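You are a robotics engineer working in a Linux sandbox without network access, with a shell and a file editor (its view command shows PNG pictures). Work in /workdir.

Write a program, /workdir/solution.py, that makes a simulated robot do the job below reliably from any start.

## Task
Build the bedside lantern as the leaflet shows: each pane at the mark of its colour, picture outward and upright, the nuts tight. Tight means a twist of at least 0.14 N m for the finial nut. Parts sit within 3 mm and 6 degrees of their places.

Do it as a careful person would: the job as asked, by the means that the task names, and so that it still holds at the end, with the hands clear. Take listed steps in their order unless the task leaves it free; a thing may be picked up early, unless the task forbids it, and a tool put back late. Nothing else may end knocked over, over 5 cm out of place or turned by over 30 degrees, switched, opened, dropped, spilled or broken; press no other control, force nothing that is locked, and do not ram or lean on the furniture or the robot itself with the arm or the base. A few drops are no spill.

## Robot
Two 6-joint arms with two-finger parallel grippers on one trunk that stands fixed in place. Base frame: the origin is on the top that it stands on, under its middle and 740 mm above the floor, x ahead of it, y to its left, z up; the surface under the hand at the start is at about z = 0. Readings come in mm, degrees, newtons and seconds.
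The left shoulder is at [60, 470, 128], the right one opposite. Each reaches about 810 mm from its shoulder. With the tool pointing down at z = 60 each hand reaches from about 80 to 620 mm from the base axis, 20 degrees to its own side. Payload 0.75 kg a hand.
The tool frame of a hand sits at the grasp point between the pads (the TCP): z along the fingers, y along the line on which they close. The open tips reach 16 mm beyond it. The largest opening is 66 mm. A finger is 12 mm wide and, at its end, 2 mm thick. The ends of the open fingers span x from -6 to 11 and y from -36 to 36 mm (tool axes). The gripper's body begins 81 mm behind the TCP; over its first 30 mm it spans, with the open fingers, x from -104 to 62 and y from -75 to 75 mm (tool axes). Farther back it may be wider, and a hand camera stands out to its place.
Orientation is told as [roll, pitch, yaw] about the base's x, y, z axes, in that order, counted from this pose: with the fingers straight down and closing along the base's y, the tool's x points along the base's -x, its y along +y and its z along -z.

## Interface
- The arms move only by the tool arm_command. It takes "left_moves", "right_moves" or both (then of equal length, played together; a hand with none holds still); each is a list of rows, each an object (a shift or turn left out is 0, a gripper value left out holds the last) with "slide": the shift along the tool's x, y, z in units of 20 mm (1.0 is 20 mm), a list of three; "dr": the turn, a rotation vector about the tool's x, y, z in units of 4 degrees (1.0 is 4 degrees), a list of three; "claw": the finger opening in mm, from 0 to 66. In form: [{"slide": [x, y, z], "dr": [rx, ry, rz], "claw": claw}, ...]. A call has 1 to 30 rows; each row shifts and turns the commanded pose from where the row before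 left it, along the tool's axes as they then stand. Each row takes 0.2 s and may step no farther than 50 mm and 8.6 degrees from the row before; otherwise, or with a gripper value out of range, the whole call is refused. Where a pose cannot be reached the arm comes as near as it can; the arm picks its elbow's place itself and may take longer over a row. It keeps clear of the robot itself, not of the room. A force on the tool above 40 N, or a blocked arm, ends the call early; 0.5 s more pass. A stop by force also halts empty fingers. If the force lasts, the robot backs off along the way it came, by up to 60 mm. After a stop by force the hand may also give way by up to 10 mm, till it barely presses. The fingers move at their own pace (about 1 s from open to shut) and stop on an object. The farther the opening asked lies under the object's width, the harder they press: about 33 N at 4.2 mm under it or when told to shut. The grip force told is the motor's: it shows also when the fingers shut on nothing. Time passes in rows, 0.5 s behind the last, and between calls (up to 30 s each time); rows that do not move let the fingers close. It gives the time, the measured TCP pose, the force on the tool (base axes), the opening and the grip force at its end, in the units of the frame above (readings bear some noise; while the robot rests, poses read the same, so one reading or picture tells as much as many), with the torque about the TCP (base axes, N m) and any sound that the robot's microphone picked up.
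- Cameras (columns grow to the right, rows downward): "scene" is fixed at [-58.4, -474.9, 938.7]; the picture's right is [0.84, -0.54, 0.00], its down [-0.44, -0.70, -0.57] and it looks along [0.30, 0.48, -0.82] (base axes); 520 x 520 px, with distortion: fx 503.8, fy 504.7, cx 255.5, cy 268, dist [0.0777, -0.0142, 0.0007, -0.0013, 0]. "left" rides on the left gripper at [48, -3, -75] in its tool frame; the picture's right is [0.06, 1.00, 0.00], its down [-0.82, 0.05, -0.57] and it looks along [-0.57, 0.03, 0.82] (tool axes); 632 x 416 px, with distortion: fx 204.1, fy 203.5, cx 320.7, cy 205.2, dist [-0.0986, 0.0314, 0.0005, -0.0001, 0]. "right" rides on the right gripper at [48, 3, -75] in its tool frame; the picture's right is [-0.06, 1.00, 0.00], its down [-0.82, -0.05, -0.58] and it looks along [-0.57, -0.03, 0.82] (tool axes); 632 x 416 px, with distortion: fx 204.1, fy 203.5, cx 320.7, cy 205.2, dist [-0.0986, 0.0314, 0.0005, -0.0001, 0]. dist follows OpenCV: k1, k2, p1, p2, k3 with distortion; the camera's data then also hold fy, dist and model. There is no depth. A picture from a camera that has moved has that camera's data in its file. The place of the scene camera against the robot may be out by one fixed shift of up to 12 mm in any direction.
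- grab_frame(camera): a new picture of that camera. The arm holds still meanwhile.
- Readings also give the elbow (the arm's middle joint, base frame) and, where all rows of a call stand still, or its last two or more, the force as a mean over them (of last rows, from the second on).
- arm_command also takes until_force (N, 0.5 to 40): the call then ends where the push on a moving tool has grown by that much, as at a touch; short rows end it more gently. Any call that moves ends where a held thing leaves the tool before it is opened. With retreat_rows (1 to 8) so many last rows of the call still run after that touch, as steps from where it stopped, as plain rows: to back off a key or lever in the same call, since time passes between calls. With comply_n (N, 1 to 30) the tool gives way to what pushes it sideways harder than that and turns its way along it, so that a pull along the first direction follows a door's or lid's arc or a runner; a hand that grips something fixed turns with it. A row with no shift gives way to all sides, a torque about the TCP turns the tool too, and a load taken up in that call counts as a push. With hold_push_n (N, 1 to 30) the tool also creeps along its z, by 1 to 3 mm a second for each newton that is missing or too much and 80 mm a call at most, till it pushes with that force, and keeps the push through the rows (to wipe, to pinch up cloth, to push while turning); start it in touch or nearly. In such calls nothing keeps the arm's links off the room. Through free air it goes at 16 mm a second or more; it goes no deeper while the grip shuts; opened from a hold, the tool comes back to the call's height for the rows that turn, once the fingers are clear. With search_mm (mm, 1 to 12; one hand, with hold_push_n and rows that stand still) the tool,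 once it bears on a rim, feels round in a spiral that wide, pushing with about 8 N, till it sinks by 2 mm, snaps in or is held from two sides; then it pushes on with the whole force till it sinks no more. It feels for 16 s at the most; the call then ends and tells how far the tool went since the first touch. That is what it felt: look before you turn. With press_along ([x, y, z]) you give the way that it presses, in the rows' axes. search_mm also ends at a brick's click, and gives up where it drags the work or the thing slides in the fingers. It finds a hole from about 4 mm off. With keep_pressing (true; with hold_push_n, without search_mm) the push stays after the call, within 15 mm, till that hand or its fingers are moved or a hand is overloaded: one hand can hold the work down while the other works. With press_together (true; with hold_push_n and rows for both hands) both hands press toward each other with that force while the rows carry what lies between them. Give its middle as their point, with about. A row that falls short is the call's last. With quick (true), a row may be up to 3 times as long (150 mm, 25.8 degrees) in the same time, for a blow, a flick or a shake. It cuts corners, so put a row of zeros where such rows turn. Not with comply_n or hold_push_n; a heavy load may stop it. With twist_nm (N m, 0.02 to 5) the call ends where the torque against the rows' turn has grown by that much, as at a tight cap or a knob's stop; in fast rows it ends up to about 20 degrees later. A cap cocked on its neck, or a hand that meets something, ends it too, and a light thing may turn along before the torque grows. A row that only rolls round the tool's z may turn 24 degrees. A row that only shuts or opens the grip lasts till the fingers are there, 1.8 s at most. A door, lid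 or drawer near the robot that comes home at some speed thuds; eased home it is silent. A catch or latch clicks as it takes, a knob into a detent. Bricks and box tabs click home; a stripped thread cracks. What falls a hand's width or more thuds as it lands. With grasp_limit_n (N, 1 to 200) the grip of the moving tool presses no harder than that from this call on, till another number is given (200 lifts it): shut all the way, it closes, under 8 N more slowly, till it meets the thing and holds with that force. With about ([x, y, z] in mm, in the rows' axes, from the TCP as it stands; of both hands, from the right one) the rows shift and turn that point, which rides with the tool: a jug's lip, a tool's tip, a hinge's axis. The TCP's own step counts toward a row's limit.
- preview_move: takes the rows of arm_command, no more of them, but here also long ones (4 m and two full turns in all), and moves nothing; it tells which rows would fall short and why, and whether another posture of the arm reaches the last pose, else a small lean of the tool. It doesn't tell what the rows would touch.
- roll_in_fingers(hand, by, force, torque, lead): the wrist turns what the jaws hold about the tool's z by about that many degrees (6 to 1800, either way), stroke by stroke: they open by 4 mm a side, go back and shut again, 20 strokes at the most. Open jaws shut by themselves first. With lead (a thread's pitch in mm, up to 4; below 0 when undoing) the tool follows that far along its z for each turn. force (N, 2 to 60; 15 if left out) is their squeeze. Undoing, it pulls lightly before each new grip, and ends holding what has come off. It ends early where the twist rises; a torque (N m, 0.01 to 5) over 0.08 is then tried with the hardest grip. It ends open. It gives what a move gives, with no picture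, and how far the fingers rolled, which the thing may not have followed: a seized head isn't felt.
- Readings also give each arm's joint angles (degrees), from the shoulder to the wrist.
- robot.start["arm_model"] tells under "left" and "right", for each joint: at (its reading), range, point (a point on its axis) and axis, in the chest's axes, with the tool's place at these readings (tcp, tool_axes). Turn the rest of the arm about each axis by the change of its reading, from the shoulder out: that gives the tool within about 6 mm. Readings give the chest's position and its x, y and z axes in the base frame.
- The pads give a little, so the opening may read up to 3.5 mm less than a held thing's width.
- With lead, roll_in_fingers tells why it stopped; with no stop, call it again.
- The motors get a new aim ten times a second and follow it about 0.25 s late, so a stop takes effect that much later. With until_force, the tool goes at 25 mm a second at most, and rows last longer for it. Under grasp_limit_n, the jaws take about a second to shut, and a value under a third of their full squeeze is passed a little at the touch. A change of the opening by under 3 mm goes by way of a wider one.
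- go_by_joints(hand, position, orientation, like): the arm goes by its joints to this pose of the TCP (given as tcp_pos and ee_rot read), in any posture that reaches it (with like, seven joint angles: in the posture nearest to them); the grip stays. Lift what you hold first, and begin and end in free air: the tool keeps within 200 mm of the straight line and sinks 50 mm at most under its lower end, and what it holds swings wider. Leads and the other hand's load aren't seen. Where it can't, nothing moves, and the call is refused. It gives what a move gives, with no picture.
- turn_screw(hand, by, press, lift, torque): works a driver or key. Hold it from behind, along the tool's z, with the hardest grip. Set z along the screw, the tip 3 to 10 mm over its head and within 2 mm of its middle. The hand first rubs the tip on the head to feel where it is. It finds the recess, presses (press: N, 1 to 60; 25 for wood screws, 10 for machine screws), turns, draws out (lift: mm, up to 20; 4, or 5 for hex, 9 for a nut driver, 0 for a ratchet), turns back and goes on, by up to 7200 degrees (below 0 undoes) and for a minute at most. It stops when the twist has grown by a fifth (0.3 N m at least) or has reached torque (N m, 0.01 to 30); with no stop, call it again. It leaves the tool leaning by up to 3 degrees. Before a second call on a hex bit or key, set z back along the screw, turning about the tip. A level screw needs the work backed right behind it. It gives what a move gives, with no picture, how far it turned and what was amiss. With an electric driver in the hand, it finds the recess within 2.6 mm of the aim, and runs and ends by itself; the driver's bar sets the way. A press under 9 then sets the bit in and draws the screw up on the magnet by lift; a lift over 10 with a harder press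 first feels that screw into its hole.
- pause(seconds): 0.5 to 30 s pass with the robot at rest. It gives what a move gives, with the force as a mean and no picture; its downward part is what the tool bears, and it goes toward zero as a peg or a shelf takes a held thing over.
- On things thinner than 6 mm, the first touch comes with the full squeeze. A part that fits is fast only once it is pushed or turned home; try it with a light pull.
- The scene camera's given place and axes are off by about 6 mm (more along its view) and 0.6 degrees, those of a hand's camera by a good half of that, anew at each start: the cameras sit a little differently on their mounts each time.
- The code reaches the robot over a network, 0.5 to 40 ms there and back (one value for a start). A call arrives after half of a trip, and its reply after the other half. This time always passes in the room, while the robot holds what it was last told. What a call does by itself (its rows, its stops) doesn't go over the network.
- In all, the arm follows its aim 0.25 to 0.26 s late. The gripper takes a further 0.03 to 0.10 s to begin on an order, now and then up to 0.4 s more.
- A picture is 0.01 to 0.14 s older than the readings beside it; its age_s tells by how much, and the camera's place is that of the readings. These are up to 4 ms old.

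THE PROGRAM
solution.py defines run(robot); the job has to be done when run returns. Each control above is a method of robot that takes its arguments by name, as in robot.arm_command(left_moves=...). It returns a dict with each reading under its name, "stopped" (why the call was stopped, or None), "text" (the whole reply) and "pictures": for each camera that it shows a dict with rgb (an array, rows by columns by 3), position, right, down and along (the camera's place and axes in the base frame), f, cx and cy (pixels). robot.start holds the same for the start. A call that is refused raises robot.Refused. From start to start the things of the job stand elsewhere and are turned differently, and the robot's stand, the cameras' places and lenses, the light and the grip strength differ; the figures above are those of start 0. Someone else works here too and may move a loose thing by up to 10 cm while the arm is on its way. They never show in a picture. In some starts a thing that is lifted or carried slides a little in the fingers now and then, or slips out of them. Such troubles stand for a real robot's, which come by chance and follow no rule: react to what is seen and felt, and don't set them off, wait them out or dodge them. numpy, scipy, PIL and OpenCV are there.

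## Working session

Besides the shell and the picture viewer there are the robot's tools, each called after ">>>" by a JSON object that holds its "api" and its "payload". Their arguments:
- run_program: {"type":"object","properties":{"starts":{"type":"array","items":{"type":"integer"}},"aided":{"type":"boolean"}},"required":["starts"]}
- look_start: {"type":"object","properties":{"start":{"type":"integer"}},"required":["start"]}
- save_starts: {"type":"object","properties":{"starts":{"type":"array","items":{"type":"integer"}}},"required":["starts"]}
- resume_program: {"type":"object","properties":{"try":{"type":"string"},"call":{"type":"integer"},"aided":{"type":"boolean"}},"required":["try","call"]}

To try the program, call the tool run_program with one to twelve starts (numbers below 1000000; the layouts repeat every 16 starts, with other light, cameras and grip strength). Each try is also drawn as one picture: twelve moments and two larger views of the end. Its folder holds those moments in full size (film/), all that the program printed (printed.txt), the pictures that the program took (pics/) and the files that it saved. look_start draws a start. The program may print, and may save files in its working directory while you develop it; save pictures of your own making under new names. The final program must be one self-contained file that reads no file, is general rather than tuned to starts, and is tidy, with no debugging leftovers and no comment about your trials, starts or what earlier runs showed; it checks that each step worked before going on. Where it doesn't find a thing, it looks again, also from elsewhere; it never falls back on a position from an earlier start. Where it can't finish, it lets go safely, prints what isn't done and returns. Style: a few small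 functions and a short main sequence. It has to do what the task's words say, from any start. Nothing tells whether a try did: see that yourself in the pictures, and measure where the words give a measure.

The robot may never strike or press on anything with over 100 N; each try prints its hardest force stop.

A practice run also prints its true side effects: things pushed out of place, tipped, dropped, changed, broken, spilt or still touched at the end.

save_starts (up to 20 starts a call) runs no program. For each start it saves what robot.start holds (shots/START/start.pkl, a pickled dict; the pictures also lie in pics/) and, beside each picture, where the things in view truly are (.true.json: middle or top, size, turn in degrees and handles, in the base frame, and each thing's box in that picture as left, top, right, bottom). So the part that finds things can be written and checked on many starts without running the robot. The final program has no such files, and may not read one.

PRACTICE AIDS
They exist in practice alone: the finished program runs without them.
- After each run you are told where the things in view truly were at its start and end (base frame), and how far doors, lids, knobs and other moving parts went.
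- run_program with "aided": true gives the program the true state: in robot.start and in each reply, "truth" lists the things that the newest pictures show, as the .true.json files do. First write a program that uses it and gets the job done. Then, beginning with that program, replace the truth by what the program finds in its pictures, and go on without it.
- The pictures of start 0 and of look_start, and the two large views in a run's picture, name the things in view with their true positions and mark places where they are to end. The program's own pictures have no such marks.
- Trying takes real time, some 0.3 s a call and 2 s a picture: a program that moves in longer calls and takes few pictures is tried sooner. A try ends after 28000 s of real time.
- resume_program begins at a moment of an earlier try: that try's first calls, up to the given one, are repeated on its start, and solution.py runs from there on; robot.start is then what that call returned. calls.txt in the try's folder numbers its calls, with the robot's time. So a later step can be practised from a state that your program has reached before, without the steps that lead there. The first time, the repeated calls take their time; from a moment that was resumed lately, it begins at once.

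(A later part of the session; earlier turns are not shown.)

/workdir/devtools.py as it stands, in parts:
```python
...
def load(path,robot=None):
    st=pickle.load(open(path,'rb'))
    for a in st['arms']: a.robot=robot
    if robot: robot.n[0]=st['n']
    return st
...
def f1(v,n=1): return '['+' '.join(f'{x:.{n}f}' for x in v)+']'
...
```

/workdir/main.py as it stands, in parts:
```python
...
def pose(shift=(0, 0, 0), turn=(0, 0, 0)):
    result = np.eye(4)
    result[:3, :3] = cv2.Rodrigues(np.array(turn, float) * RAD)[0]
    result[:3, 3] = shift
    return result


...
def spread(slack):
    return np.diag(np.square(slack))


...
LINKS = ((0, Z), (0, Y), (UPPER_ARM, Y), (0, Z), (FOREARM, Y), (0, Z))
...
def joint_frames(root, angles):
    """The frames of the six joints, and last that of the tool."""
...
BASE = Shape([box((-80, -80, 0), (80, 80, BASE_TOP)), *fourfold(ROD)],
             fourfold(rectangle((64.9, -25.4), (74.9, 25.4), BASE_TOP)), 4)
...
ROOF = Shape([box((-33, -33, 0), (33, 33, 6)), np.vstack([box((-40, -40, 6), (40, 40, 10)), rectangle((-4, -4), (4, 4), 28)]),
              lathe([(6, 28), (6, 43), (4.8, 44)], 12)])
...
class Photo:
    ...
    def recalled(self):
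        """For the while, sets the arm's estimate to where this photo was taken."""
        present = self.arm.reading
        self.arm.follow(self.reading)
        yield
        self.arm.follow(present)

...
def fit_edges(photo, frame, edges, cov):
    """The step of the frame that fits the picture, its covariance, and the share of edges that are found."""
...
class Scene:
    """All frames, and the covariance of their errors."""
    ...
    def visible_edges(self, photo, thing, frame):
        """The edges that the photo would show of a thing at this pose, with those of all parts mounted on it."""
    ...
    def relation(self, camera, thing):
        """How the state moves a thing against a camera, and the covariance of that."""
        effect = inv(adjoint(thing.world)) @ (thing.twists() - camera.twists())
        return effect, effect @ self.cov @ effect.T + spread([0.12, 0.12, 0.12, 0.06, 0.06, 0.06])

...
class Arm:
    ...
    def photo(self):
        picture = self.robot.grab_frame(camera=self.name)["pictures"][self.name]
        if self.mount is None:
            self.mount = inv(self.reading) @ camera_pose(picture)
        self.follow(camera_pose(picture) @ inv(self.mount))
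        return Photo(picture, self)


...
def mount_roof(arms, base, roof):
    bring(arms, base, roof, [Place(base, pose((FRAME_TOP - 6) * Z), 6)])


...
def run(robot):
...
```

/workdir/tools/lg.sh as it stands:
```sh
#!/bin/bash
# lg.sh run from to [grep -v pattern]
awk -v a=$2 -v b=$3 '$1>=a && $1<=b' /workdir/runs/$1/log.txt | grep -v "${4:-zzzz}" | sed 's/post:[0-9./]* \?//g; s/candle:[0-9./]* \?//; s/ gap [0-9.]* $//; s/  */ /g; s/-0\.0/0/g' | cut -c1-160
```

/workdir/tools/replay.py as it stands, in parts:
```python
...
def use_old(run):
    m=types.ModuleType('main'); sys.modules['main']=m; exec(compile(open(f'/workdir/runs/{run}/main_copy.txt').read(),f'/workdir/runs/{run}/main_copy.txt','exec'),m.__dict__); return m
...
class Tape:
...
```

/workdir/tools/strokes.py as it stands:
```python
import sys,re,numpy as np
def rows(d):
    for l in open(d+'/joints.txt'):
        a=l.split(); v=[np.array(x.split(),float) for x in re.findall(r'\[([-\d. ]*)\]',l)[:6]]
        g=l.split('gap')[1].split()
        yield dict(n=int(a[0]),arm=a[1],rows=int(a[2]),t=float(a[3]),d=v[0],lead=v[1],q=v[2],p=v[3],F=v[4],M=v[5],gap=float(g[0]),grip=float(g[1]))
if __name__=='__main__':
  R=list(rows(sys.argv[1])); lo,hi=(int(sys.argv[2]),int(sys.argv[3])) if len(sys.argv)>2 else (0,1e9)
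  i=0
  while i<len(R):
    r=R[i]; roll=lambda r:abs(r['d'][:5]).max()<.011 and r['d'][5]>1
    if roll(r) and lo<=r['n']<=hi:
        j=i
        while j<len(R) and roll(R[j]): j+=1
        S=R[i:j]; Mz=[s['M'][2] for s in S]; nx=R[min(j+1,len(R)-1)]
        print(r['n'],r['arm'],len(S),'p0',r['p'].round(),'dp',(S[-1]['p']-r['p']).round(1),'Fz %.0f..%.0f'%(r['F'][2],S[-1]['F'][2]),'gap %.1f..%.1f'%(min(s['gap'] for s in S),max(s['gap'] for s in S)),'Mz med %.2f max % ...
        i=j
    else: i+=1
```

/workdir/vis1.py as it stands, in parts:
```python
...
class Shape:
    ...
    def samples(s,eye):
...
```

```bash
cd /workdir && export OMP_NUM_THREADS=1 && cat > /tmp/wide.py <<'E'
import sys; sys.path[:0]=['/workdir','/workdir/tools']
import replay as RP
RUN=sys.argv[1]; M=RP.use_old(RUN)
from devtools import *
tape=RP.Tape(RUN); m0=M.Scene.measure; OUT=[]
def measure(s,photo,thing,edges=None,needed=.4):
    if thing.shape is BASE and tape.n[0]>130:
        E=s.visible_edges(photo,thing,thing.world)
        if len(E)>=12:
            cam=photo.arm.camera; rel=inv(cam.world)@thing.world; cov=s.relation(cam,thing)[1]
            a=fit_edges(photo,rel,E,cov); row=[tape.n[0],photo.arm.name[0],sys._getframe(2).f_code.co_name,len(E),a[2],a[0]]
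            for W in ((3,3,.5,.7,.7,2),(7,7,1,1.5,1.5,4)):
                b=fit_edges(photo,rel,E,cov+spread(W)); row+=[b[2],b[0]]
            OUT.append(row)
    return m0(s,photo,thing,edges,needed)
M.Scene.measure=measure
try: M.run(tape)
except (RP.Done,M.Failure): pass
pickle.dump(OUT,open(f'/tmp/wide_{RUN}.pkl','wb'))
E
(for s in 4 7; do python3 /tmp/wide.py 040_start$s >/dev/null; done) & (for s in 14 8; do python3 /tmp/wide.py 040_start$s > /dev/null; done) ; wait; ls /tmp/wide*
```

```text
/tmp/wide.py
/tmp/wide_040_start14.pkl
/tmp/wide_040_start4.pkl
/tmp/wide_040_start7.pkl
/tmp/wide_040_start8.pkl
```

```bash
cd /workdir && export OMP_NUM_THREADS=1 && cat > /tmp/w2.py <<'E'
import sys; sys.path[:0]=['/workdir','/workdir/tools']
from devtools import *
A={}
for s in (4,7,8,14):
    O=pickle.load(open(f'/tmp/wide_040_start{s}.pkl','rb')); k=0; last=-99
    for n,a,fn,E,f0,s0,f1_,s1,f2,s2 in O:
        A.setdefault(fn,[]).append(f0)
        if max(f1_,f2)>f0+.06:
            if n-last>60: k=0
            k+=1; last=n
            if k<3: print(s,n,a,fn[:8],E,'%.2f %.2f %.2f'%(f0,f1_,f2),f1(s0[:2],0),f1(s1 if f1_>f2 else s2))
for fn,v in A.items(): print(fn,len(v),np.percentile(v,[2,5,10,25,50,75]))
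E
python3 /tmp/w2.py
```

```text
4 330 l observe 214 0.63 0.73 0.75 [-2 2] [-1.4 2.2 0.6 0.6 -1.1 -1.7]
4 331 r observe 464 0.70 0.90 0.90 [-0 0] [0.2 0.1 -0.1 1.0 -0.9 0.0]
4 430 l observe 184 0.68 0.74 0.71 [-1 1] [-0.5 1.7 0.8 0.5 -1.0 -1.4]
4 431 r observe 467 0.85 0.90 0.91 [-1 0] [-0.2 0.4 -0.3 0.8 -0.8 0.3]
4 1245 l observe 247 0.69 0.74 0.75 [-1 2] [-1.5 1.8 0.5 0.0 -0.3 -1.1]
4 1359 l take_hol 95 0.60 0.69 0.68 [0 0] [1.4 -0.9 0.7 -1.3 -0.5 0.5]
4 1362 l take_hol 63 0.60 0.54 0.71 [0 0] [-0.1 8.7 0.6 3.6 -0.5 1.0]
4 1843 r observe 32 0.65 0.80 0.75 [-1 -0] [-1.4 0.6 -0.3 0.4 0.3 0.1]
4 2027 r new_stro 211 0.46 0.72 0.74 [-3 -2] [-8.5 -1.8 -0.3 -0.0 -0.1 -0.9]
4 2081 r observe 310 0.62 0.94 0.95 [0 -1] [-7.6 -0.6 0.2 -0.2 -0.1 0.1]
7 296 l take_hol 158 0.75 0.79 0.89 [-0 -0] [-0.1 -4.1 -0.1 -1.3 -0.4 0.1]
7 596 l take_hol 19 0.53 0.72 0.75 [0 -0] [0.5 0.9 0.1 -0.7 -0.3 0.6]
7 687 r take_hol 196 0.62 0.62 0.73 [-0 -0] [-1.3 7.3 -0.2 0.5 2.6 0.0]
7 690 r take_hol 143 0.52 0.61 0.81 [-0 0] [-1.6 12.7 -0.0 1.3 2.9 0.3]
7 792 r new_stro 205 0.44 0.78 0.78 [-2 -3] [-5.9 -3.7 1.3 -0.7 -0.6 -2.4]
7 834 r new_stro 205 0.46 0.76 0.75 [-1 -1] [-7.8 -0.4 -0.2 0.1 0.2 -1.8]
8 349 l take_hol 62 0.58 0.58 0.79 [0 -0] [0.9 -11.0 0.5 -4.1 0.5 0.6]
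8 352 l take_hol 25 0.40 0.64 0.94 [0 -0] [-0.2 -9.7 0.3 -3.4 0.5 0.4]
8 786 l observe 123 0.85 0.91 0.91 [-1 -1] [-2.1 0.2 -0.1 0.4 0.4 0.3]
8 855 r new_stro 175 0.37 0.70 0.71 [2 -1] [7.2 -1.0 -0.2 -0.2 0.1 -2.6]
8 918 r new_stro 193 0.39 0.73 0.65 [-1 -0] [6.4 0.2 -0.3 0.5 1.3 -2.3]
8 956 r new_stro 186 0.50 0.71 0.67 [6 -1] [5.1 5.2 -0.0 0.1 0.3 1.6]
8 1088 r new_stro 187 0.31 0.33 0.79 [2 2] [-7.1 10.5 0.3 -0.2 0.6 -10.3]
8 1104 r new_stro 177 0.14 0.33 0.56 [-3 0] [-18.0 11.3 -0.1 0.5 -0.1 4.7]
14 175 r slide_ba 197 0.64 0.65 0.71 [-1 -0] [-1.0 0.1 0.1 -0.0 -0.1 -0.0]
14 450 l observe 257 0.74 0.84 0.84 [0 -0] [-0.1 -0.3 0.2 0.9 0.9 -0.5]
14 501 l observe 250 0.75 0.83 0.83 [0 -0] [0.1 -0.2 0.3 0.9 1.0 -0.5]
14 635 r take_hol 923 0.52 0.60 0.60 [-0 0] [-0.1 0.3 -0.4 -0.2 -0.7 -0.1]
14 753 l observe 291 0.62 0.77 0.78 [0 -0] [0.9 -0.1 0.9 0.6 1.3 0.5]
14 801 l observe 288 0.67 0.78 0.79 [0 -0] [0.4 -0.3 0.3 0.8 1.2 0.2]
14 897 l observe 267 0.60 0.84 0.84 [0 -0] [0.5 0.1 0.3 0.9 1.0 0.2]
14 1017 l observe 391 0.52 0.64 0.64 [1 0] [0.0 0.1 0.5 0.7 1.1 -0.0]
14 1018 r observe 663 0.50 0.63 0.63 [0 -1] [-1.6 -0.6 -0.2 0.9 0.8 0.8]
14 1132 r observe 32 0.57 0.54 0.76 [0 0] [2.8 0.4 0.5 0.0 -1.0 -0.6]
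14 1193 r observe 135 0.69 0.83 0.84 [-0 0] [-2.2 1.9 0.0 0.8 1.0 0.1]
14 1441 r new_stro 238 0.44 0.76 0.77 [-1 -4] [5.0 -4.0 0.0 0.1 -0.0 -3.4]
observe 689 [0.44 0.62 0.68 0.75 0.81 0.87]
slide_base 32 [0.61 0.63 0.64 0.66 0.69 0.73]
take_hold 77 [0.48 0.52 0.6  0.69 0.75 0.8 ]
inspect 48 [0.63 0.65 0.68 0.74 0.78 0.81]
new_stroke 60 [0.09 0.12 0.15 0.43 0.67 0.71]
```

```bash
cd /workdir && export OMP_NUM_THREADS=1 && cat > /tmp/fin.py <<'E'
import sys,glob; sys.path[:0]=['/workdir','/workdir/tools']
from strokes import *
for d in sorted(glob.glob(f'runs/{sys.argv[1]}_start*')):
    R=list(rows(d)); ends=[int(l.split()[0]) for l in open(d+'/log.txt') if ' TIGHTEN ' in l]
    for e in ends:
        S=[r for r in R if r['n']<=e][-9:]
        print(d[14:],e,S[-1]['arm'],'z%.0f'%S[-1]['p'][2],'gap',S[-1]['gap'],'F%.0f'%S[-1]['grip'],*['%d'%round(100*r['M'][2]) if r['d'][5]>1 and abs(r['d'][:5]).max()<.011 else '.' for r in S])
E
python3 /tmp/fin.py 040 | paste - - | expand -t 62; grep -h -B3 -A3 "INSERTED roof" runs/040_start1/log.txt | cut -c1-150; grep -c . runs/040_start1/log.txt; n=$(grep "INSERTED roof" runs/040_start1/log.txt | cut -d' ' -f1); ls runs/040_start1/o*.jpg | tail -4
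```

```text
1 1000 l z175 gap 18.1 F31 12 10 13 12 10 13 22 29 26         1 1216 l z173 gap 17.7 F31 8 3 3 16 19 16 19 22 30
1 1433 l z175 gap 18.3 F31 3 5 7 8 14 18 17 22 23             1 1718 l z176 gap 18.9 F32 20 18 11 9 6 28 22 27 28
10 1362 r z178 gap 18.5 F24 12 7 7 8 14 18 22 25 24           10 1538 r z176 gap 18.5 F24 -2 3 5 3 7 17 21 30 16
10 1737 l z178 gap 18.2 F24 6 7 6 15 15 19 20 22 24           10 1941 l z174 gap 18.5 F24 0 6 3 10 10 15 17 24 25
13 994 r z174 gap 18.0 F29 2 3 2 5 9 13 23 24 30              13 1155 r z176 gap 18.3 F29 6 4 3 6 9 18 18 26 24
13 1485 l z174 gap 17.7 F29 . . . 12 17 15 16 27 26           13 1685 l z176 gap 18.9 F29 4 2 4 -4 4 12 18 21 25
14 1366 r z176 gap 18.2 F21 . . . . 8 18 26 27 27             14 1641 r z174 gap 18.9 F21 . 10 5 1 -7 24 23 22 21
14 1876 r z174 gap 18.1 F21 . . . . . 5 24 32 33              15 944 r z176 gap 19.0 F21 10 12 7 5 16 20 24 22 25
15 1220 r z179 gap 18.7 F21 17 17 12 11 11 17 27 23 25        15 1545 l z172 gap 19.0 F21 . . . . . 18 21 26 20
15 1757 r z181 gap 19.0 F21 16 15 7 13 12 19 20 22 19         2 987 r z175 gap 18.2 F29 7 7 11 7 16 17 18 20 29
2 1136 r z176 gap 18.2 F29 2 6 1 0 9 10 20 22 26              2 1392 l z176 gap 18.8 F29 3 2 4 5 11 19 23 23 25
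2 1591 l z173 gap 17.6 F29 1 2 0 4 11 16 22 27 29             3 1192 r z172 gap 17.8 F31 . . . . . . 22 31 34
3 1364 r z178 gap 18.1 F31 3 7 2 4 12 18 17 21 26             3 1572 l z179 gap 18.1 F31 -2 4 17 12 14 17 20 26 28
3 1765 l z173 gap 18.1 F31 3 1 2 3 3 10 23 30 36              4 2052 r z176 gap 18.5 F27 3 0 2 8 11 16 20 25 23
5 1040 r z178 gap 18.1 F33 2 9 12 . . . 23 29 29              5 1230 r z176 gap 18.1 F33 6 3 4 8 14 17 22 26 32
5 1427 l z177 gap 18.1 F34 -3 3 8 13 15 16 20 18 28           5 1657 l z178 gap 18.1 F33 6 4 7 2 14 17 18 27 30
7 914 r z177 gap 18.3 F33 2 5 7 9 10 18 21 23 20              
1766  look l roof:0.17/0.0
1766  look r roof:0.52/0.7
1766 CHECK_HOLD l t 1831.8 gap 12.8 [263.3 211.9 195.0] [0.8 -1.1 4.3 -1.5 0.6 2.6] true[254 206 174]y93.0t6 d[-2 -4 6]
1766 INSERTED roof depth 6 at [-0.6 -1.3 -1.8] [-0.7 0.3 -0.4] true[254 206 174]y93.0t6 d[-2 -4 6]
1766 SET_DOWN l t 1831.8 gap 12.8 [263.3 211.9 195.0] [0.8 -1.1 4.3 -1.5 0.6 2.6] true[254 206 174]y93.0t6 d[-2 -4 6]
1770 RELEASE l t 1837.2 gap 27.8 [263.6 211.3 231.9] [0.0 0.0 140.0 0.0 0.0 0.0] true[254 206 174]y93.0t6 d[-2 -5 4]
1770 DONE roof t 1837.2 cpu 263 base [255.9 210.4 8.1 -0.1 0.1 4.9]
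1192
runs/040_start1/o1763l.jpg
runs/040_start1/o1764r.jpg
runs/040_start1/o1766l.jpg
runs/040_start1/o1766r.jpg
```

```bash
cd /workdir && export OMP_NUM_THREADS=1 && tools/lg.sh 040_start1 1722 1766 along | cut -c1-130; ls runs/040_start1/o17[3-6]*.jpg | tr '\n' ' '; python3 - <<'E'
import cv2,glob,numpy as np
F=sorted(glob.glob('/workdir/runs/040_start1/o17[3-6]*.jpg'))
L=[f for f in F if f.endswith('l.jpg')]; R=[f for f in F if f.endswith('r.jpg')]
sel=[L[3],L[-4],L[-1],R[-2]]
print(sel)
ims=[cv2.imread(f)[60:660,330:930] for f in sel]
cv2.imwrite('/tmp/a.png',np.vstack([np.hstack(ims[:2]),np.hstack(ims[2:])]))
E
```

```text
1722 RELEASE l t 1778.1 gap 35.9 [315.2 162.9 219.5] [55.0 -55.0 146.0 0.0 0.0 120.0] true[313 155 167]y-123.0t0 d[-2 -6 1]
1722 DONE nut t 1778.1 cpu 256 base [254.1 208.7 8.1 -0.2 0.2 6.2]
1728 look l roof:0.63/1.1
1728 look l roof:0.52/1.0
1728 look l roof:0.62/1.1
1728 INSPECT roof True [106.3 169.8 -0.7] tilt 0 true[103 168 22]y-52.0t0 d[-3 -2 1]
1728 PLAN roof [106 170 -1] left lean 15.0 effort [0, 0] to [254 209 148] last 1.2 s
1731 look l base:0.78/2.6 roof:0.63/1.4
1731 look l roof:0.63/0.0
1734 look l base:0.70/0.2 roof:0.60/0.3
1734 look l roof:0.60/0.1
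1735 steer 0 moves, left [2.4 -0.2 -8.4 0.2 0 0]
1736 steer 0 moves, left [0.0 0.9 0.1 0.0 0 0.2]
1737 TAKE_HOLD l t 1804.3 gap 12.8 [101.2 164.1 43.6] [0.1 0.0 -0.1 0.0 -0.2 0.0] true[103 168 22]y-52.0t0 d[-3 -0 1]
1742 look l roof:0.64/1.2
1742 look r roof:0.40/0.0
1742 CHECK_HOLD l t 1807.3 gap 12.8 [100.0 165.8 78.6] [0.4 0.3 -1.1 -0.3 0.4 0.7] true[103 168 57]y-53.0t0 d[-2 -2 -0]
1744 WATCH r t 1818.6 gap 65.7 [168.0 124.0 249.0] [-5.4 0.4 43.8 -1.1 165.4 -0.3] true[103 168 57]y-53.0t0 d[-151 -43 -151]
1744 INSERT roof l aside [0.0 0.0 0.0]
1745 look l top frame:0.96/2.9 base:0.80/2.6 nut:0.89/3.1 nut:0.66/4.0
1746 look r top frame:0.90/2.3 base:0.87/1.3 roof:0.22/2.2 nut:0.70/2.3 nut:0.87/2.3 nut:0.87/2.3
1748 look l roof:0.27/0.0
1748 look r roof:0.52/1.0
1748 CHECK_HOLD l t 1814.2 gap 12.8 [259.1 211.2 228.9] [1.4 -0.2 4.1 -1.2 0.2 2.0] true[249 205 202]y88.0t1 d[-2 -6 -0]
1752 look l top frame:0.95/0.4 base:0.86/0.3 nut:0.87/0.5 nut:0.69/0.2
1753 look r top frame:0.92/0.3 base:0.90/0.1 roof:0.51/0.3 nut:0.77/0.2 nut:0.78/0.3 nut:0.93/0.3
1754 steer 1 moves, left [-0.5 0.0 5.5 0.2 0.2 -0.1]
1755 steer 0 moves, left [0.0 -0.4 3.9 0 0 -0.2]
1759 WIGGLE F [-2 2 7]
1763 look l top frame:0.97/0.3 base:0.85/0.2 nut:0.85/0.3 nut:0.67/0.4
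1764 look r top frame:0.94/0.1 base:0.92/0.2 roof:0.36/0.0 nut:0.79/0.0 nut:0.78/0.1 nut:0.93/0.2 nut:0.40/0.1
1766 look l roof:0.17/0.0
1766 look r roof:0.52/0.7
1766 CHECK_HOLD l t 1831.8 gap 12.8 [263.3 211.9 195.0] [0.8 -1.1 4.3 -1.5 0.6 2.6] true[254 206 174]y93.0t6 d[-2 -4 6]
1766 INSERTED roof depth 6 at [-0.6 -1.3 -1.8] [-0.7 0.3 -0.4] true[254 206 174]y93.0t6 d[-2 -4 6]
1766 SET_DOWN l t 1831.8 gap 12.8 [263.3 211.9 195.0] [0.8 -1.1 4.3 -1.5 0.6 2.6] true[254 206 174]y93.0t6 d[-2 -4 6]
runs/040_start1/o1731l.jpg runs/040_start1/o1734l.jpg runs/040_start1/o1742l.jpg runs/040_start1/o1742r.jpg runs/040_start1/o1745l.jpg runs/040_start1/o1746r.jpg runs/040_start1/o1748l.jpg runs/040_start1/o1748r.jpg runs/040_start1/o1752l.jpg runs/040_start1/o1753r.jpg runs/040_start1/o1763l.jpg runs/040_start1/o1764r.jpg runs/040_start1/o1766l.jpg runs/040_start1/o1766r.jpg ['/workdir/runs/040_start1/o1745l.jpg', '/workdir/runs/040_start1/o1748l.jpg', '/workdir/runs/040_start1/o1766l.jpg', '/workdir/runs/040_start1/o1764r.jpg']
```

View /tmp/a.png

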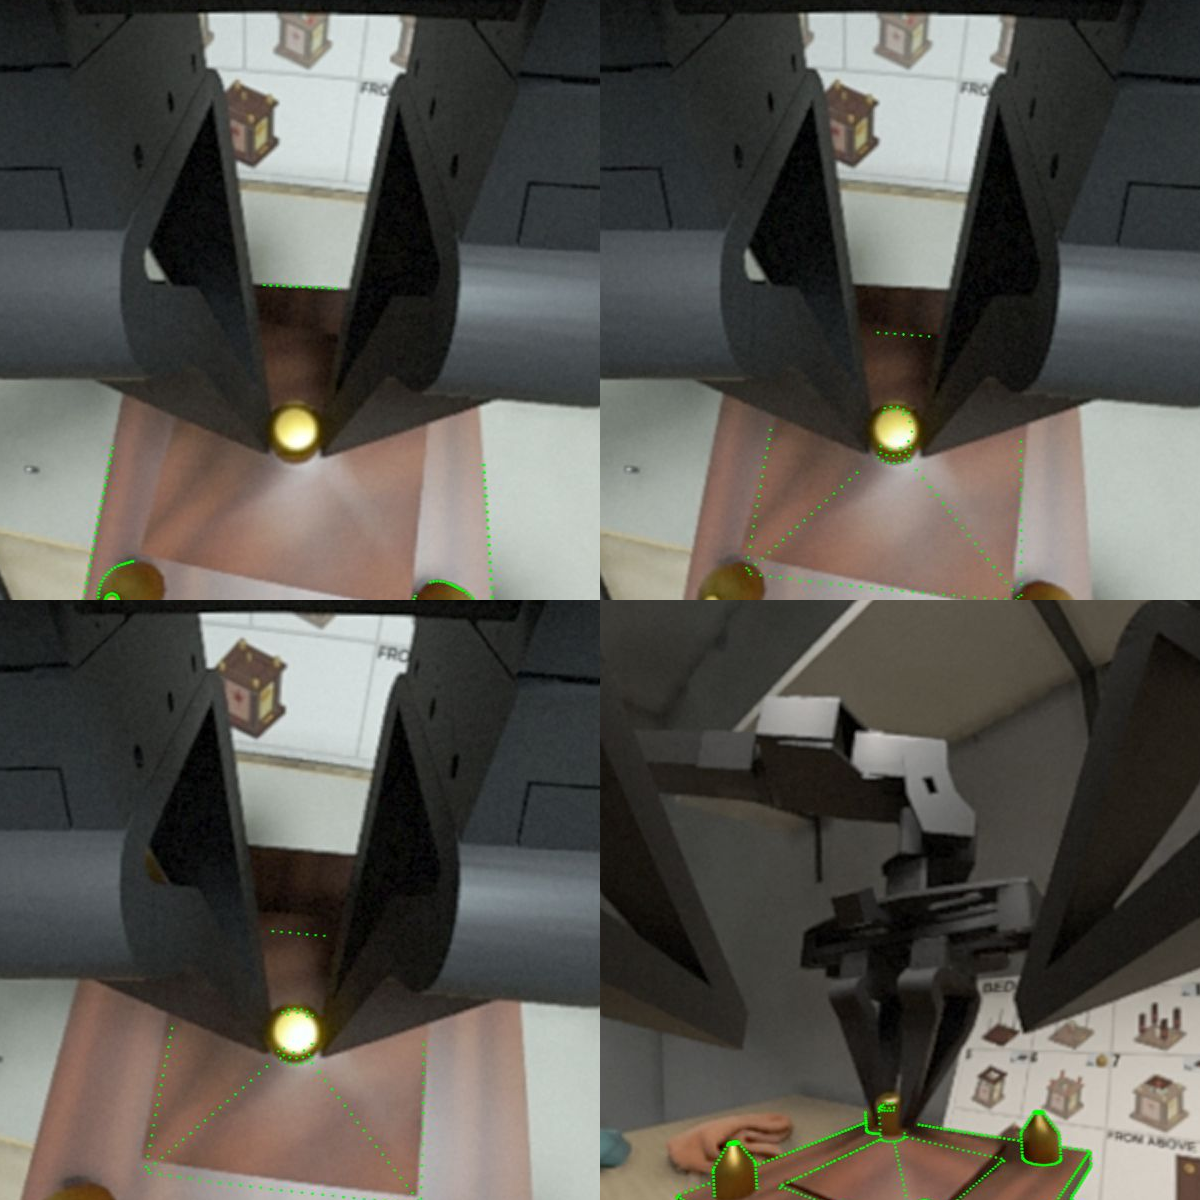

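```bash
cd /workdir && export OMP_NUM_THREADS=1 && cat > /tmp/roof.py <<'E'
import sys; sys.path[:0]=['/workdir','/workdir/tools']
import replay as RP, copy
RUN=sys.argv[1]; M=RP.use_old(RUN)
from devtools import *
tape=RP.Tape(RUN); st=load(f'/workdir/runs/{RUN}/s14.pkl',tape); arms,base=st['arms'],st['base']; roof=st['parts'][5]
old=ROOF.sharp.copy(); bend=(ROOF.samples[:,2]*ROOF.samples[:,3]).sum(1); new=(bend<.75)|(bend>.9999)
l0=M.look
def look_(photo,things=None):
    if things and roof in things:
      with photo.recalled():
        o=[]
        for sh in (new,old):
            ROOF.sharp=sh; E=roof.scene.visible_edges(photo,roof,roof.world)
            if len(E)>11:
              for W in ((.5,)*6,(2,2,2,2,2,2)):
                s,_,f=fit_edges(photo,inv(photo.eye)@roof.world,E,roof.scene.relation(photo.arm.camera,roof)[1]+spread(W)); o.append('%.2f'%f+(f1(s,0) if W[0]>1 and sh is new else ''))
        if sys._getframe(1).f_code.co_name in ('check_hold','inspect'): print(RUN[9:],tape.n[0],photo.arm.name[0],'own' if roof.parent is photo.arm.tool else '',*o)
    return l0(photo,things)
M.look=look_
try: M.mount_roof(arms,base,roof)
except (RP.Done,M.Failure): pass
E
for s in 1 3; do python3 /tmp/roof.py 040_start$s > /tmp/o$s & done; wait; python3 /tmp/roof.py 040_start5 >/tmp/o5; cat /tmp/o1 /tmp/o3 /tmp/o5 | paste - - | expand -t 62
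```

```text
1 1728 l  0.86 0.85[-0 -0 -1 0 -0 0] 0.63 0.64                1 1728 l  0.77 0.89[-0 1 0 -0 1 -0] 0.58 0.67
1 1728 l  0.86 0.89[1 1 0 -2 1 0] 0.64 0.65                   3 1775 r  0.78 0.78[1 0 -1 -0 0 -0] 0.57 0.57
3 1775 r  0.74 0.73[-4 -3 4 1 2 1] 0.56 0.58                  3 1775 r  0.89 0.89[-0 -0 0 0 -0 -0] 0.66 0.66
3 1789 r own 0.81 0.81[0 -0 0 -0 -0 -0] 0.63 0.63             3 1789 l  0.55 0.53[-1 0 -1 -0 -0 -0] 0.56 0.59
3 1795 r own 0.69 0.70[0 0 0 -1 -1 0] 0.53 0.52               3 1795 l  0.61 0.64[-1 -1 -0 1 1 0] 0.57 0.60
3 1814 r own 0.64 0.67[-1 0 0 0 1 0] 0.48 0.50                3 1814 l  0.55 0.66[0 -1 -1 1 -1 -2] 0.48 0.56
5 1667 r  0.82 0.82[-0 -0 -1 -1 0 -0] 0.66 0.66               5 1667 r  0.90 0.90[-1 -0 0 -0 -0 -0] 0.67 0.70
5 1667 r  0.90 0.93[1 -0 -0 2 -1 -0] 0.69 0.71                5 1682 r own 0.86 0.86[0 0 0 1 0 -0] 0.69 0.69
5 1682 l                                                      5 1688 r own 0.77 0.78[-0 -0 0 0 0 0] 0.63 0.64
5 1688 l  0.65 0.70[-2 -1 -0 -0 1 0] 0.64 0.67                5 1706 r own 0.68 0.66[-1 -0 0 0 1 0] 0.54 0.53
5 1706 l  0.50 0.61[1 -1 -1 0 -1 -1] 0.46 0.57                Traceback (most recent call last):
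  File "/tmp/roof.py", line 20, in <module>
    try: M.mount_roof(arms,base,roof)
         ~~~~~~~~~~~~^^^^^^^^^^^^^^^^
  File "/workdir/runs/040_start1/main_copy.txt", line 1448, in mount_roof
    bring(arms, base, roof, [Place(base, pose((FRAME_TOP - 6) * Z), 6)])
    ~~~~~^^^^^^^^^^^^^^^^^^^^^^^^^^^^^^^^^^^^^^^^^^^^^^^^^^^^^^^^^^^^^^^
  File "/workdir/runs/040_start1/main_copy.txt", line 1296, in bring
    take_hold(arm, thing, grasp, start)
    ~~~~~~~~~^^^^^^^^^^^^^^^^^^^^^^^^^^
  File "/workdir/runs/040_start1/main_copy.txt", line 1156, in take_hold
    arm.shift(-height * Z)
    ~~~~~~~~~^^^^^^^^^^^^^
  File "/workdir/runs/040_start1/main_copy.txt", line 667, in shift
    return self.slide(shifted(self.tool.world, way))
           ~~~~~~~~~~^^^^^^^^^^^^^^^^^^^^^^^^^^^^^^^
  File "/workdir/runs/040_start1/main_copy.txt", line 659, in slide
    return self.play(self.rows([self.solve(between(start, tool, (k + 1) / count)) for k in range(count)], 12, lead))
           ~~~~~~~~~^^^^^^^^^^^^^^^^^^^^^^^^^^^^^^^^^^^^^^^^^^^^^^^^^^^^^^^^^^^^^^^^^^^^^^^^^^^^^^^^^^^^^^^^^^^^^^^^
  File "/workdir/runs/040_start1/main_copy.txt", line 542, in play
    self.note(self.robot.arm_command(**{self.name + "_moves": rows}))
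              ~~~~~~~~~~~~~~~~~~~~~~^^^^^^^^^^^^^^^^^^^^^^^^^^^^^^^^
  File "/workdir/tools/replay.py", line 23, in call
    assert not s.strict or (k0==k and kw0.keys()==kw.keys()),('diverged',s.n[0],k,k0)
           ^^^^^^^^^^^^^^^^^^^^^^^^^^^^^^^^^^^^^^^^^^^^^^^^^
AssertionError: ('diverged', 1741, 'arm_command', 'grab_frame')
```

```bash
cd /workdir && grep -h "NOTIN\|MISHAP in\|STOPPED" runs/040_start{1,2,3,5,7,8,10,13,14,15}/log.txt /dev/null | wc -l; for s in 1 2 3 5 7 8 10 13 14 15; do grep "NOTIN\|STOPPED" runs/040_start$s/log.txt | grep -v nut | sed "s/^/$s: /; s/NOTIN //; s/depth [0-9.]* at//; s/true\[[-0-9]* [-0-9]* /z/; s/\]y[-0-9.]*/ /; s/-0\.0/0/g" | cut -c1-100; done | paste - - | expand -t 85
```

```text
87
1: 456 yellow pane  [3.5 -2.3 112.8] [3.4 -1.9 0.3] z201 t4 d[-3 -5 0]               1: 601 red pane  [-0.5 4.7 113.0] [-4.1 0.7 0.4] z201 t5 d[-4 -4 0]
1: 691 blue pane  [1.9 -4.4 115.3] [-1.0 2.4 1.7] z204 t2 d[-3 -4 0]                 2: 143 candle  [-6.6 1.6 5.0] [-1.4 -1.8 0.2] z60 t2 d[3 4 -1]
2: 531 green pane  [-2.1 4.5 113.0] [5.2 1.9 0.8] z200 t5 d[3 3 -2]                  3: 153 candle  [4.1 -3.6 4.9] [-1.2 -1.1 0.6] z60 t2 d[6 2 -0]
3: 184 candle  [1.7 -4.4 4.7] [-1.5 -0.7 0.4] z60 t2 d[6 1 -0]                       5: 603 red pane  [3.2 -5.0 114.0] [2.7 1.1 0.2] z203 t3 d[-7 -2 -0]
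5: 758 top frame  [-0.1 4.7 17.7] [0.4 1.7 1.4] z169 t1 d[-7 -3 -0]                  5: 787 top frame  [1.5 2.1 16.5] [-3.8 3.9 -1.2] z167 t6 d[-7 -3 -1]
7: 636 blue pane  [1.3 -6.1 116.4] [-0.3 3.5 1.3] z204 t3 d[-3 -1 -2]                8: 101 candle  [-2.7 5.2 4.9] [-1.9 -1.0 0.4] z60 t2 d[4 -1 -0]
8: 754 top frame  [-2.7 -2.8 17.6] [0.3 1.0 0.3] z168 t1 d[2 -1 -1]                  8: 970 STOPPED right stopped in row 4 (right hand): the held thing left the tool; the commanded pose
8: 977 STOPPED right stopped in row 6 (right hand): the held thing left the tool; the commanded pose                                                                      8: 1147 STOPPED right stopped in row 10 (right hand): the held thing left the tool; the commanded po
8: 1183 STOPPED right stopped in row 4 (right hand): the held thing left the tool; the commanded pos                                                                      8: 1268 STOPPED left stopped in row 9 (left hand): the held thing left the tool; the commanded pose 
8: 1358 STOPPED left stopped in row 5 (left hand): the held thing left the tool; the commanded pose                                                                       10: 324 post  [0.5 4.2 -0.3] [-0.2 -1.3 0] z85 t1 d[2 1 -1]
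10: 564 blue pane  [0.3 4.2 -0.8] [1.6 -0.5 0.6] z88 t1 d[3 1 0]                     10: 598 blue pane  [-4.0 8.6 111.0] [8.5 1.0 0.8] z197 t8 d[1 -1 -2]
10: 647 blue pane  [-0.9 5.9 -1.0] [2.9 0.1 0] z88 t1 d[1 1 0]                       10: 681 blue pane  [3.7 -6.4 112.3] [-6.1 -0.4 -0.2] z200 t6 d[0 -0 -1]
10: 712 blue pane  [0.9 3.4 112.5] [3.7 -0.7 0.2] z200 t3 d[0 -1 -1]                 10: 740 blue pane  [-3.4 -0.5 115.9] [0 0.8 0.8] z204 t2 d[1 -1 -1]
10: 773 blue pane  [4.2 -2.8 11.0] [-0.8 0.6 0.5] z78 t4 d[1 -0 -0]                  10: 1108 yellow pane  [3.0 0.2 111.4] [5.2 3.1 0.9] z201 t5 d[0 -1 0]
13: 721 top frame  [-0.7 -0.7 4.4] [0.2 0.2 0.2] z154 t1 d[6 -3 -1]                  14: 223 post  [4.5 2.9 133.9] [2.1 -2.2 0.1] z224 t3 d[0 -2 3]
14: 453 post  [4.3 -0.1 -0.7] [0.0 -1.3 0.7] z85 t1 d[0 -1 -1]                       14: 756 green pane  [4.4 1.2 1.1] [0.2 -0.6 -0.1] z88 t1 d[1 -1 -3]
14: 804 green pane  [4.2 1.6 0.1] [1.0 -0.8 -0.4] z88 t2 d[1 -1 -2]                  14: 838 green pane  [-0.5 -3.0 111.7] [-5.3 -2.5 -0.3] z200 t5 d[-0 -2 -1]
14: 862 green pane  [-0.5 2.5 112.7] [0.7 -2.2 -0.2] z201 t3 d[-1 -3 -1]             14: 1070 top frame  [-4.3 -0.6 15.4] [-0.7 0.8 0.5] z168 t1 d[1 -3 1]
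14: 1098 top frame  [-3.6 -0.2 17.1] [0.1 0.3 0.5] z168 t1 d[1 -3 -1]                14: 1391 STOPPED right stopped in row 1 (right hand): the force on the tool passed its limit at 48 N
14: 1447 STOPPED right stopped in row 3 (right hand): the held thing left the tool; the commanded po                                                                      14: 1541 STOPPED right stopped in row 1 (right hand): the held thing left the tool; the commanded po
14: 1663 STOPPED right stopped in row 1 (right hand): the force on the tool passed its limit at 40 N                                                                      15: 652 blue pane  [5.0 0.7 111.6] [-6.3 0 1.3] z199 t7 d[0 -4 0]
15: 1444 STOPPED left stopped in row 13 (left hand): the held thing left the tool; the commanded pos                                                                      15: 1451 STOPPED left stopped in row 11 (left hand): the held thing left the tool; the commanded pos
```

```bash
cd /workdir && for s in 1 2 3 4 5 7 8 10 13 14 15; do echo "$s $(grep SITE runs/040_start$s/log.txt | tr '\n' ' ') -> $(grep -m1 'DONE candle' runs/040_start$s/log.txt | sed 's/.*base//') frame $(grep -m1 STOCK runs/040_start$s/log.txt | grep -o 'frame\[[-0-9 ]*\]')"; done; n=$(grep -m1 SITE -B1 runs/040_start14/log.txt | head -1 | cut -d' ' -f1); awk -v a=$n '$1>=a && $1<=a+26' runs/040_start14/joints.txt | sed 's/ q \[[^]]*\]//; s/ d \[[^]]*\]//; s/ M \[.*//' | cut -c1-120
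```

```text
1 SITE [264.5 172.6 8.7] from [328.5 204.6 8.7 -0.2 -0.1 0.4]  ->  [260.8 169.9 8.9 -0.2 -0.0 2.1] frame frame[414 0 21]
2 SITE [257.8 11.1 8.6] from [257.8 11.1 8.6 -0.1 -0.0 -90.6]  ->  [257.8 11.1 8.6 -0.1 -0.0 -90.6] frame frame[406 -159 20]
3 SITE [231.7 6.5 8.5] from [319.7 -1.5 8.5 0.1 -0.2 -0.1]  ->  [234.8 6.2 8.3 0.1 -0.2 -1.6] frame frame[405 -206 21]
4 SITE [241.7 10.4 9.1] from [329.7 2.4 9.1 -0.0 -0.3 0.4]  ->  [240.7 10.0 8.7 -0.2 -0.3 -0.6] frame frame[416 -201 21]
5 SITE [224.8 21.0 8.7] from [280.8 53.0 8.7 -0.1 0.1 0.8]  ->  [229.9 22.7 8.8 -0.1 0.1 0.5] frame frame[368 -152 20]
7 SITE [223.0 5.4 8.5] from [247.0 -10.6 8.5 -0.3 0.0 11.7]  ->  [227.4 4.9 8.4 -0.7 -0.1 11.7] frame frame[314 -205 20]
8 SITE [245.6 9.5 8.4] from [349.6 33.5 8.4 0.1 -0.0 -169.5]  ->  [245.7 9.5 8.0 0.1 0.1 -167.6] frame frame[407 -155 20]
10 SITE [251.2 3.4 8.6] from [379.2 -12.6 8.6 0.2 0.3 161.9]  ->  [249.6 3.3 8.6 0.2 0.5 162.9] frame frame[409 -204 20]
13 SITE [251.4 2.1 7.4] from [171.4 -5.9 7.4 -4.6 -0.7 158.6]  ->  [229.9 6.4 8.1 1.2 -0.7 -179.8] frame frame[405 -202 20]
14 SITE [248.8 1.0 8.9] from [200.8 1.0 8.9 -0.5 -0.1 -117.2]  ->  [254.5 -1.5 8.8 -0.4 -0.0 -115.2] frame frame[410 -202 20]
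15 SITE [252.7 -5.6 7.6] from [196.7 10.4 7.6 -0.7 -2.6 25.1]  ->  [231.8 -0.4 7.7 -0.3 -1.2 2.5] frame frame[412 -201 21]
155 l 13 191.9 lead [-0.25 -0.21 -0.95 0.00 0.10 -0.39] p [135.1 345.8 280.5] F [-0 -1 -3]
156 r 3 193.1 lead [-1.34 -0.03 -1.06 0.00 -0.51 -0.69] p [200.6 4.3 56.1] F [-7 -14 6]
158 r 2 194.1 lead [-2.18 -0.02 -1.18 -0.48 -0.48 -0.24] p [202.7 5.8 56.2] F [-9 -11 6]
160 r 2 195.2 lead [-2.08 -0.07 -1.21 -0.80 0.28 0.03] p [214.5 7.0 56.2] F [-6 -4 3]
162 r 2 196.2 lead [-2.39 -0.04 -1.33 -0.88 0.58 -0.03] p [222.3 7.5 55.9] F [-9 -9 2]
164 r 2 197.2 lead [-2.74 -0.25 -0.94 -0.99 0.27 -0.42] p [229.7 7.2 56.0] F [-8 -7 1]
166 r 2 198.4 lead [-1.24 -0.51 -0.67 -0.62 -0.14 -0.16] p [253.3 -0.4 55.7] F [-5 -5 2]
168 r 2 199.4 lead [-0.24 -0.39 -0.78 -0.16 0.14 -0.95] p [253.1 -0.3 55.6] F [-2 -4 5]
170 r 2 200.4 lead [0.48 -0.83 -0.52 0.21 0.15 -0.52] p [253.0 -0.2 55.6] F [2 2 3]
172 r 2 201.5 lead [1.12 -0.61 -0.75 0.64 0.35 0.07] p [252.5 0.0 55.7] F [0 -5 3]
174 r 2 202.5 lead [1.64 -0.44 -0.69 1.07 0.22 -0.29] p [251.7 0.1 55.8] F [1 -9 2]
176 r 3 203.7 lead [0.05 -1.30 -0.53 0.01 -0.04 -0.03] p [251.9 0.2 55.9] F [3 3 1]
177 r 3 205.1 lead [0.05 -1.26 -0.63 0.02 0.23 -0.03] p [252.0 0.6 55.7] F [2 4 0]
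178 r 3 206.2 lead [0.08 -1.55 -1.84 0.05 0.82 0.02] p [251.8 -0.8 66.2] F [2 1 -4]
179 r 7 208.2 lead [0.06 -1.79 -1.35 0.12 0.57 -0.19] p [252.1 1.8 126.3] F [1 0 -4]
180 r 15 212.5 lead [-0.07 -0.45 0.22 -0.04 0.02 0.66] p [135.3 -345.0 280.9] F [1 2 2]
```

```bash
cd /workdir && export OMP_NUM_THREADS=1 && cat > /tmp/k.py <<'E'
import sys,glob; sys.path[:0]=['/workdir','/workdir/tools']
from devtools import *
from strokes import rows
T=[];L=[]
for d in glob.glob('runs/040_start*'):
    prev=None
    for r in rows(d):
        root=pose((60,470*(1 if r['arm']=='l' else -1),128)); fr=joint_frames(root,r['q']); p=fr[-1][:3,3]
        r['tau']=np.array([(f[:3,:3]@ax)@(np.cross(p-f[:3,3],r['F'])/1000+r['M']) for f,(_,ax) in zip(fr,LINKS)])
        if prev and prev['arm']==r['arm'] and norm(prev['p']-r['p'])<6 and r['n']-prev['n']<4 and abs(r['q']-prev['q']).max()<4: T.append(r['tau']-prev['tau']); L.append(r['lead']-prev['lead'])
        prev=r
T,L=np.array(T),np.array(L)
for j in range(6):
    m=abs(L[:,j])>np.percentile(abs(L[:,j]),90)
    print(j+1,'Nm per deg',np.linalg.lstsq(L[m],T[m,j])[0],'r %.2f'%np.corrcoef(L[m,j],T[m,j])[0,1])
E
python3 /tmp/k.py
```

```text
1 Nm per deg [-0.93  0.01 -0.01 -0.48 -0.02  0.08] r -0.84
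2 Nm per deg [ 0.48 -1.5  -2.52 -0.25 -0.21 -0.59] r -0.51
3 Nm per deg [ 0.21  0.36 -3.78  0.57 -2.25 -0.16] r -0.67
4 Nm per deg [-0.36 -0.   -0.07 -0.31 -0.03 -0.03] r -0.65
5 Nm per deg [-0.1   1.14 -1.47  0.39 -1.4   0.11] r -0.33
6 Nm per deg [ 0.06 -0.    0.01 -0.12  0.01 -0.1 ] r -0.70
```

```bash
cd /workdir && (awk '$1>=770 && $1<=781' runs/040_start7/joints.txt; awk '$1>=1385 && $1<=1391' runs/040_start14/joints.txt) | sed 's/ d \[[^]]*\]//; s/ gap.*//; s/-0\.00/0/g' | cut -c1-150
```

```text
770 r 1 747.4 lead [0.26 -0.20 -0.70 -0.01 0.13 -0.14] q [74 26 69 -2 88 -161] p [181.1 -59.6 181.8] F [1 1 1] M [-0.08 -0.03 -0.01]
771 r 1 748.1 lead [0.28 -0.16 -0.42 -0.10 -0.25 -0.11] q [74 26 69 -2 88 -161] p [181.0 -59.5 181.8] F [-0 0 2] M [-0.25 -0.02 0.01]
772 r 1 748.9 lead [0.29 -0.06 -0.08 -0.07 -0.60 -0.10] q [74 26 69 -2 88 -161] p [181.2 -59.5 181.3] F [1 1 9] M [-0.24 0.08 0.00]
773 r 1 749.6 lead [0.30 0.31 -0.05 -0.03 -0.59 -0.11] q [74 25 70 -2 87 -161] p [181.3 -59.7 181.2] F [2 2 12] M [-0.24 0.05 -0.01]
774 r 13 752.7 lead [0.29 0.14 -0.43 0.33 -0.25 0.14] q [74 26 70 -2 87 -161] p [182.4 -60.2 178.0] F [1 2 10] M [-0.22 0.08 0.03]
775 r 1 753.7 lead [0.34 0.44 -0.29 0.23 -0.34 -0.01] q [74 25 70 -2 86 -161] p [182.4 -60.2 177.9] F [0 -0 12] M [-0.21 -0.02 -0.04]
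780 r 3 755.4 lead [0.16 -1.04 -0.59 -0.24 0.20 0.22] q [74 25 71 -2 86 -161] p [182.3 -60.2 177.8] F [1 5 -3] M [-0.05 -0.03 -0.04]
781 r 15 759.0 lead [0.20 -1.04 -0.63 -0.12 -0.03 0.85] q [74 25 71 -2 86 158] p [182.5 -60.9 177.6] F [2 4 -2] M [-0.23 0.07 0.03]
1385 r 1 1269.1 lead [0.16 -0.27 -0.47 -0.59 0.15 0.44] q [16 19 110 4 52 18] p [376.6 -365.5 35.8] F [0 1 3] M [0.02 0.16 -0.04]
1386 r 1 1269.8 lead [0.14 -0.29 -0.56 -0.33 0.36 0.40] q [16 19 110 3 51 19] p [378.0 -367.2 35.4] F [1 1 2] M [-0.02 0.21 -0.04]
1387 r 2 1270.8 lead [0.19 0.38 -0.57 -0.37 0.04 0.83] q [16 19 111 3 50 18] p [377.9 -367.4 31.7] F [-3 0 14] M [0.13 0.25 0.13]
1388 r 1 1271.5 lead [0.14 0.84 -0.34 -0.34 -0.56 1.17] q [16 19 111 3 50 18] p [378.0 -367.1 31.6] F [-7 -1 22] M [0.26 0.37 0.25]
1389 r 1 1272.3 lead [0.13 0.83 -0.34 0.06 -0.35 1.72] q [16 19 111 3 50 18] p [378.1 -367.1 31.6] F [-8 -3 21] M [0.39 -0.01 0.22]
1390 r 1 1273.0 lead [0.05 1.33 -0.25 0.00 -0.81 1.69] q [16 19 111 3 50 18] p [378.1 -366.5 31.2] F [-10 -5 34] M [0.43 0.55 0.34]
1391 r 1 1273.9 lead [0.00 0.00 0.00 0.00 0.00 0.00] q [16 19 111 3 50 18] p [378.5 -367.6 31.9] F [2 -1 5] M [0.12 0.23 0.00]
```

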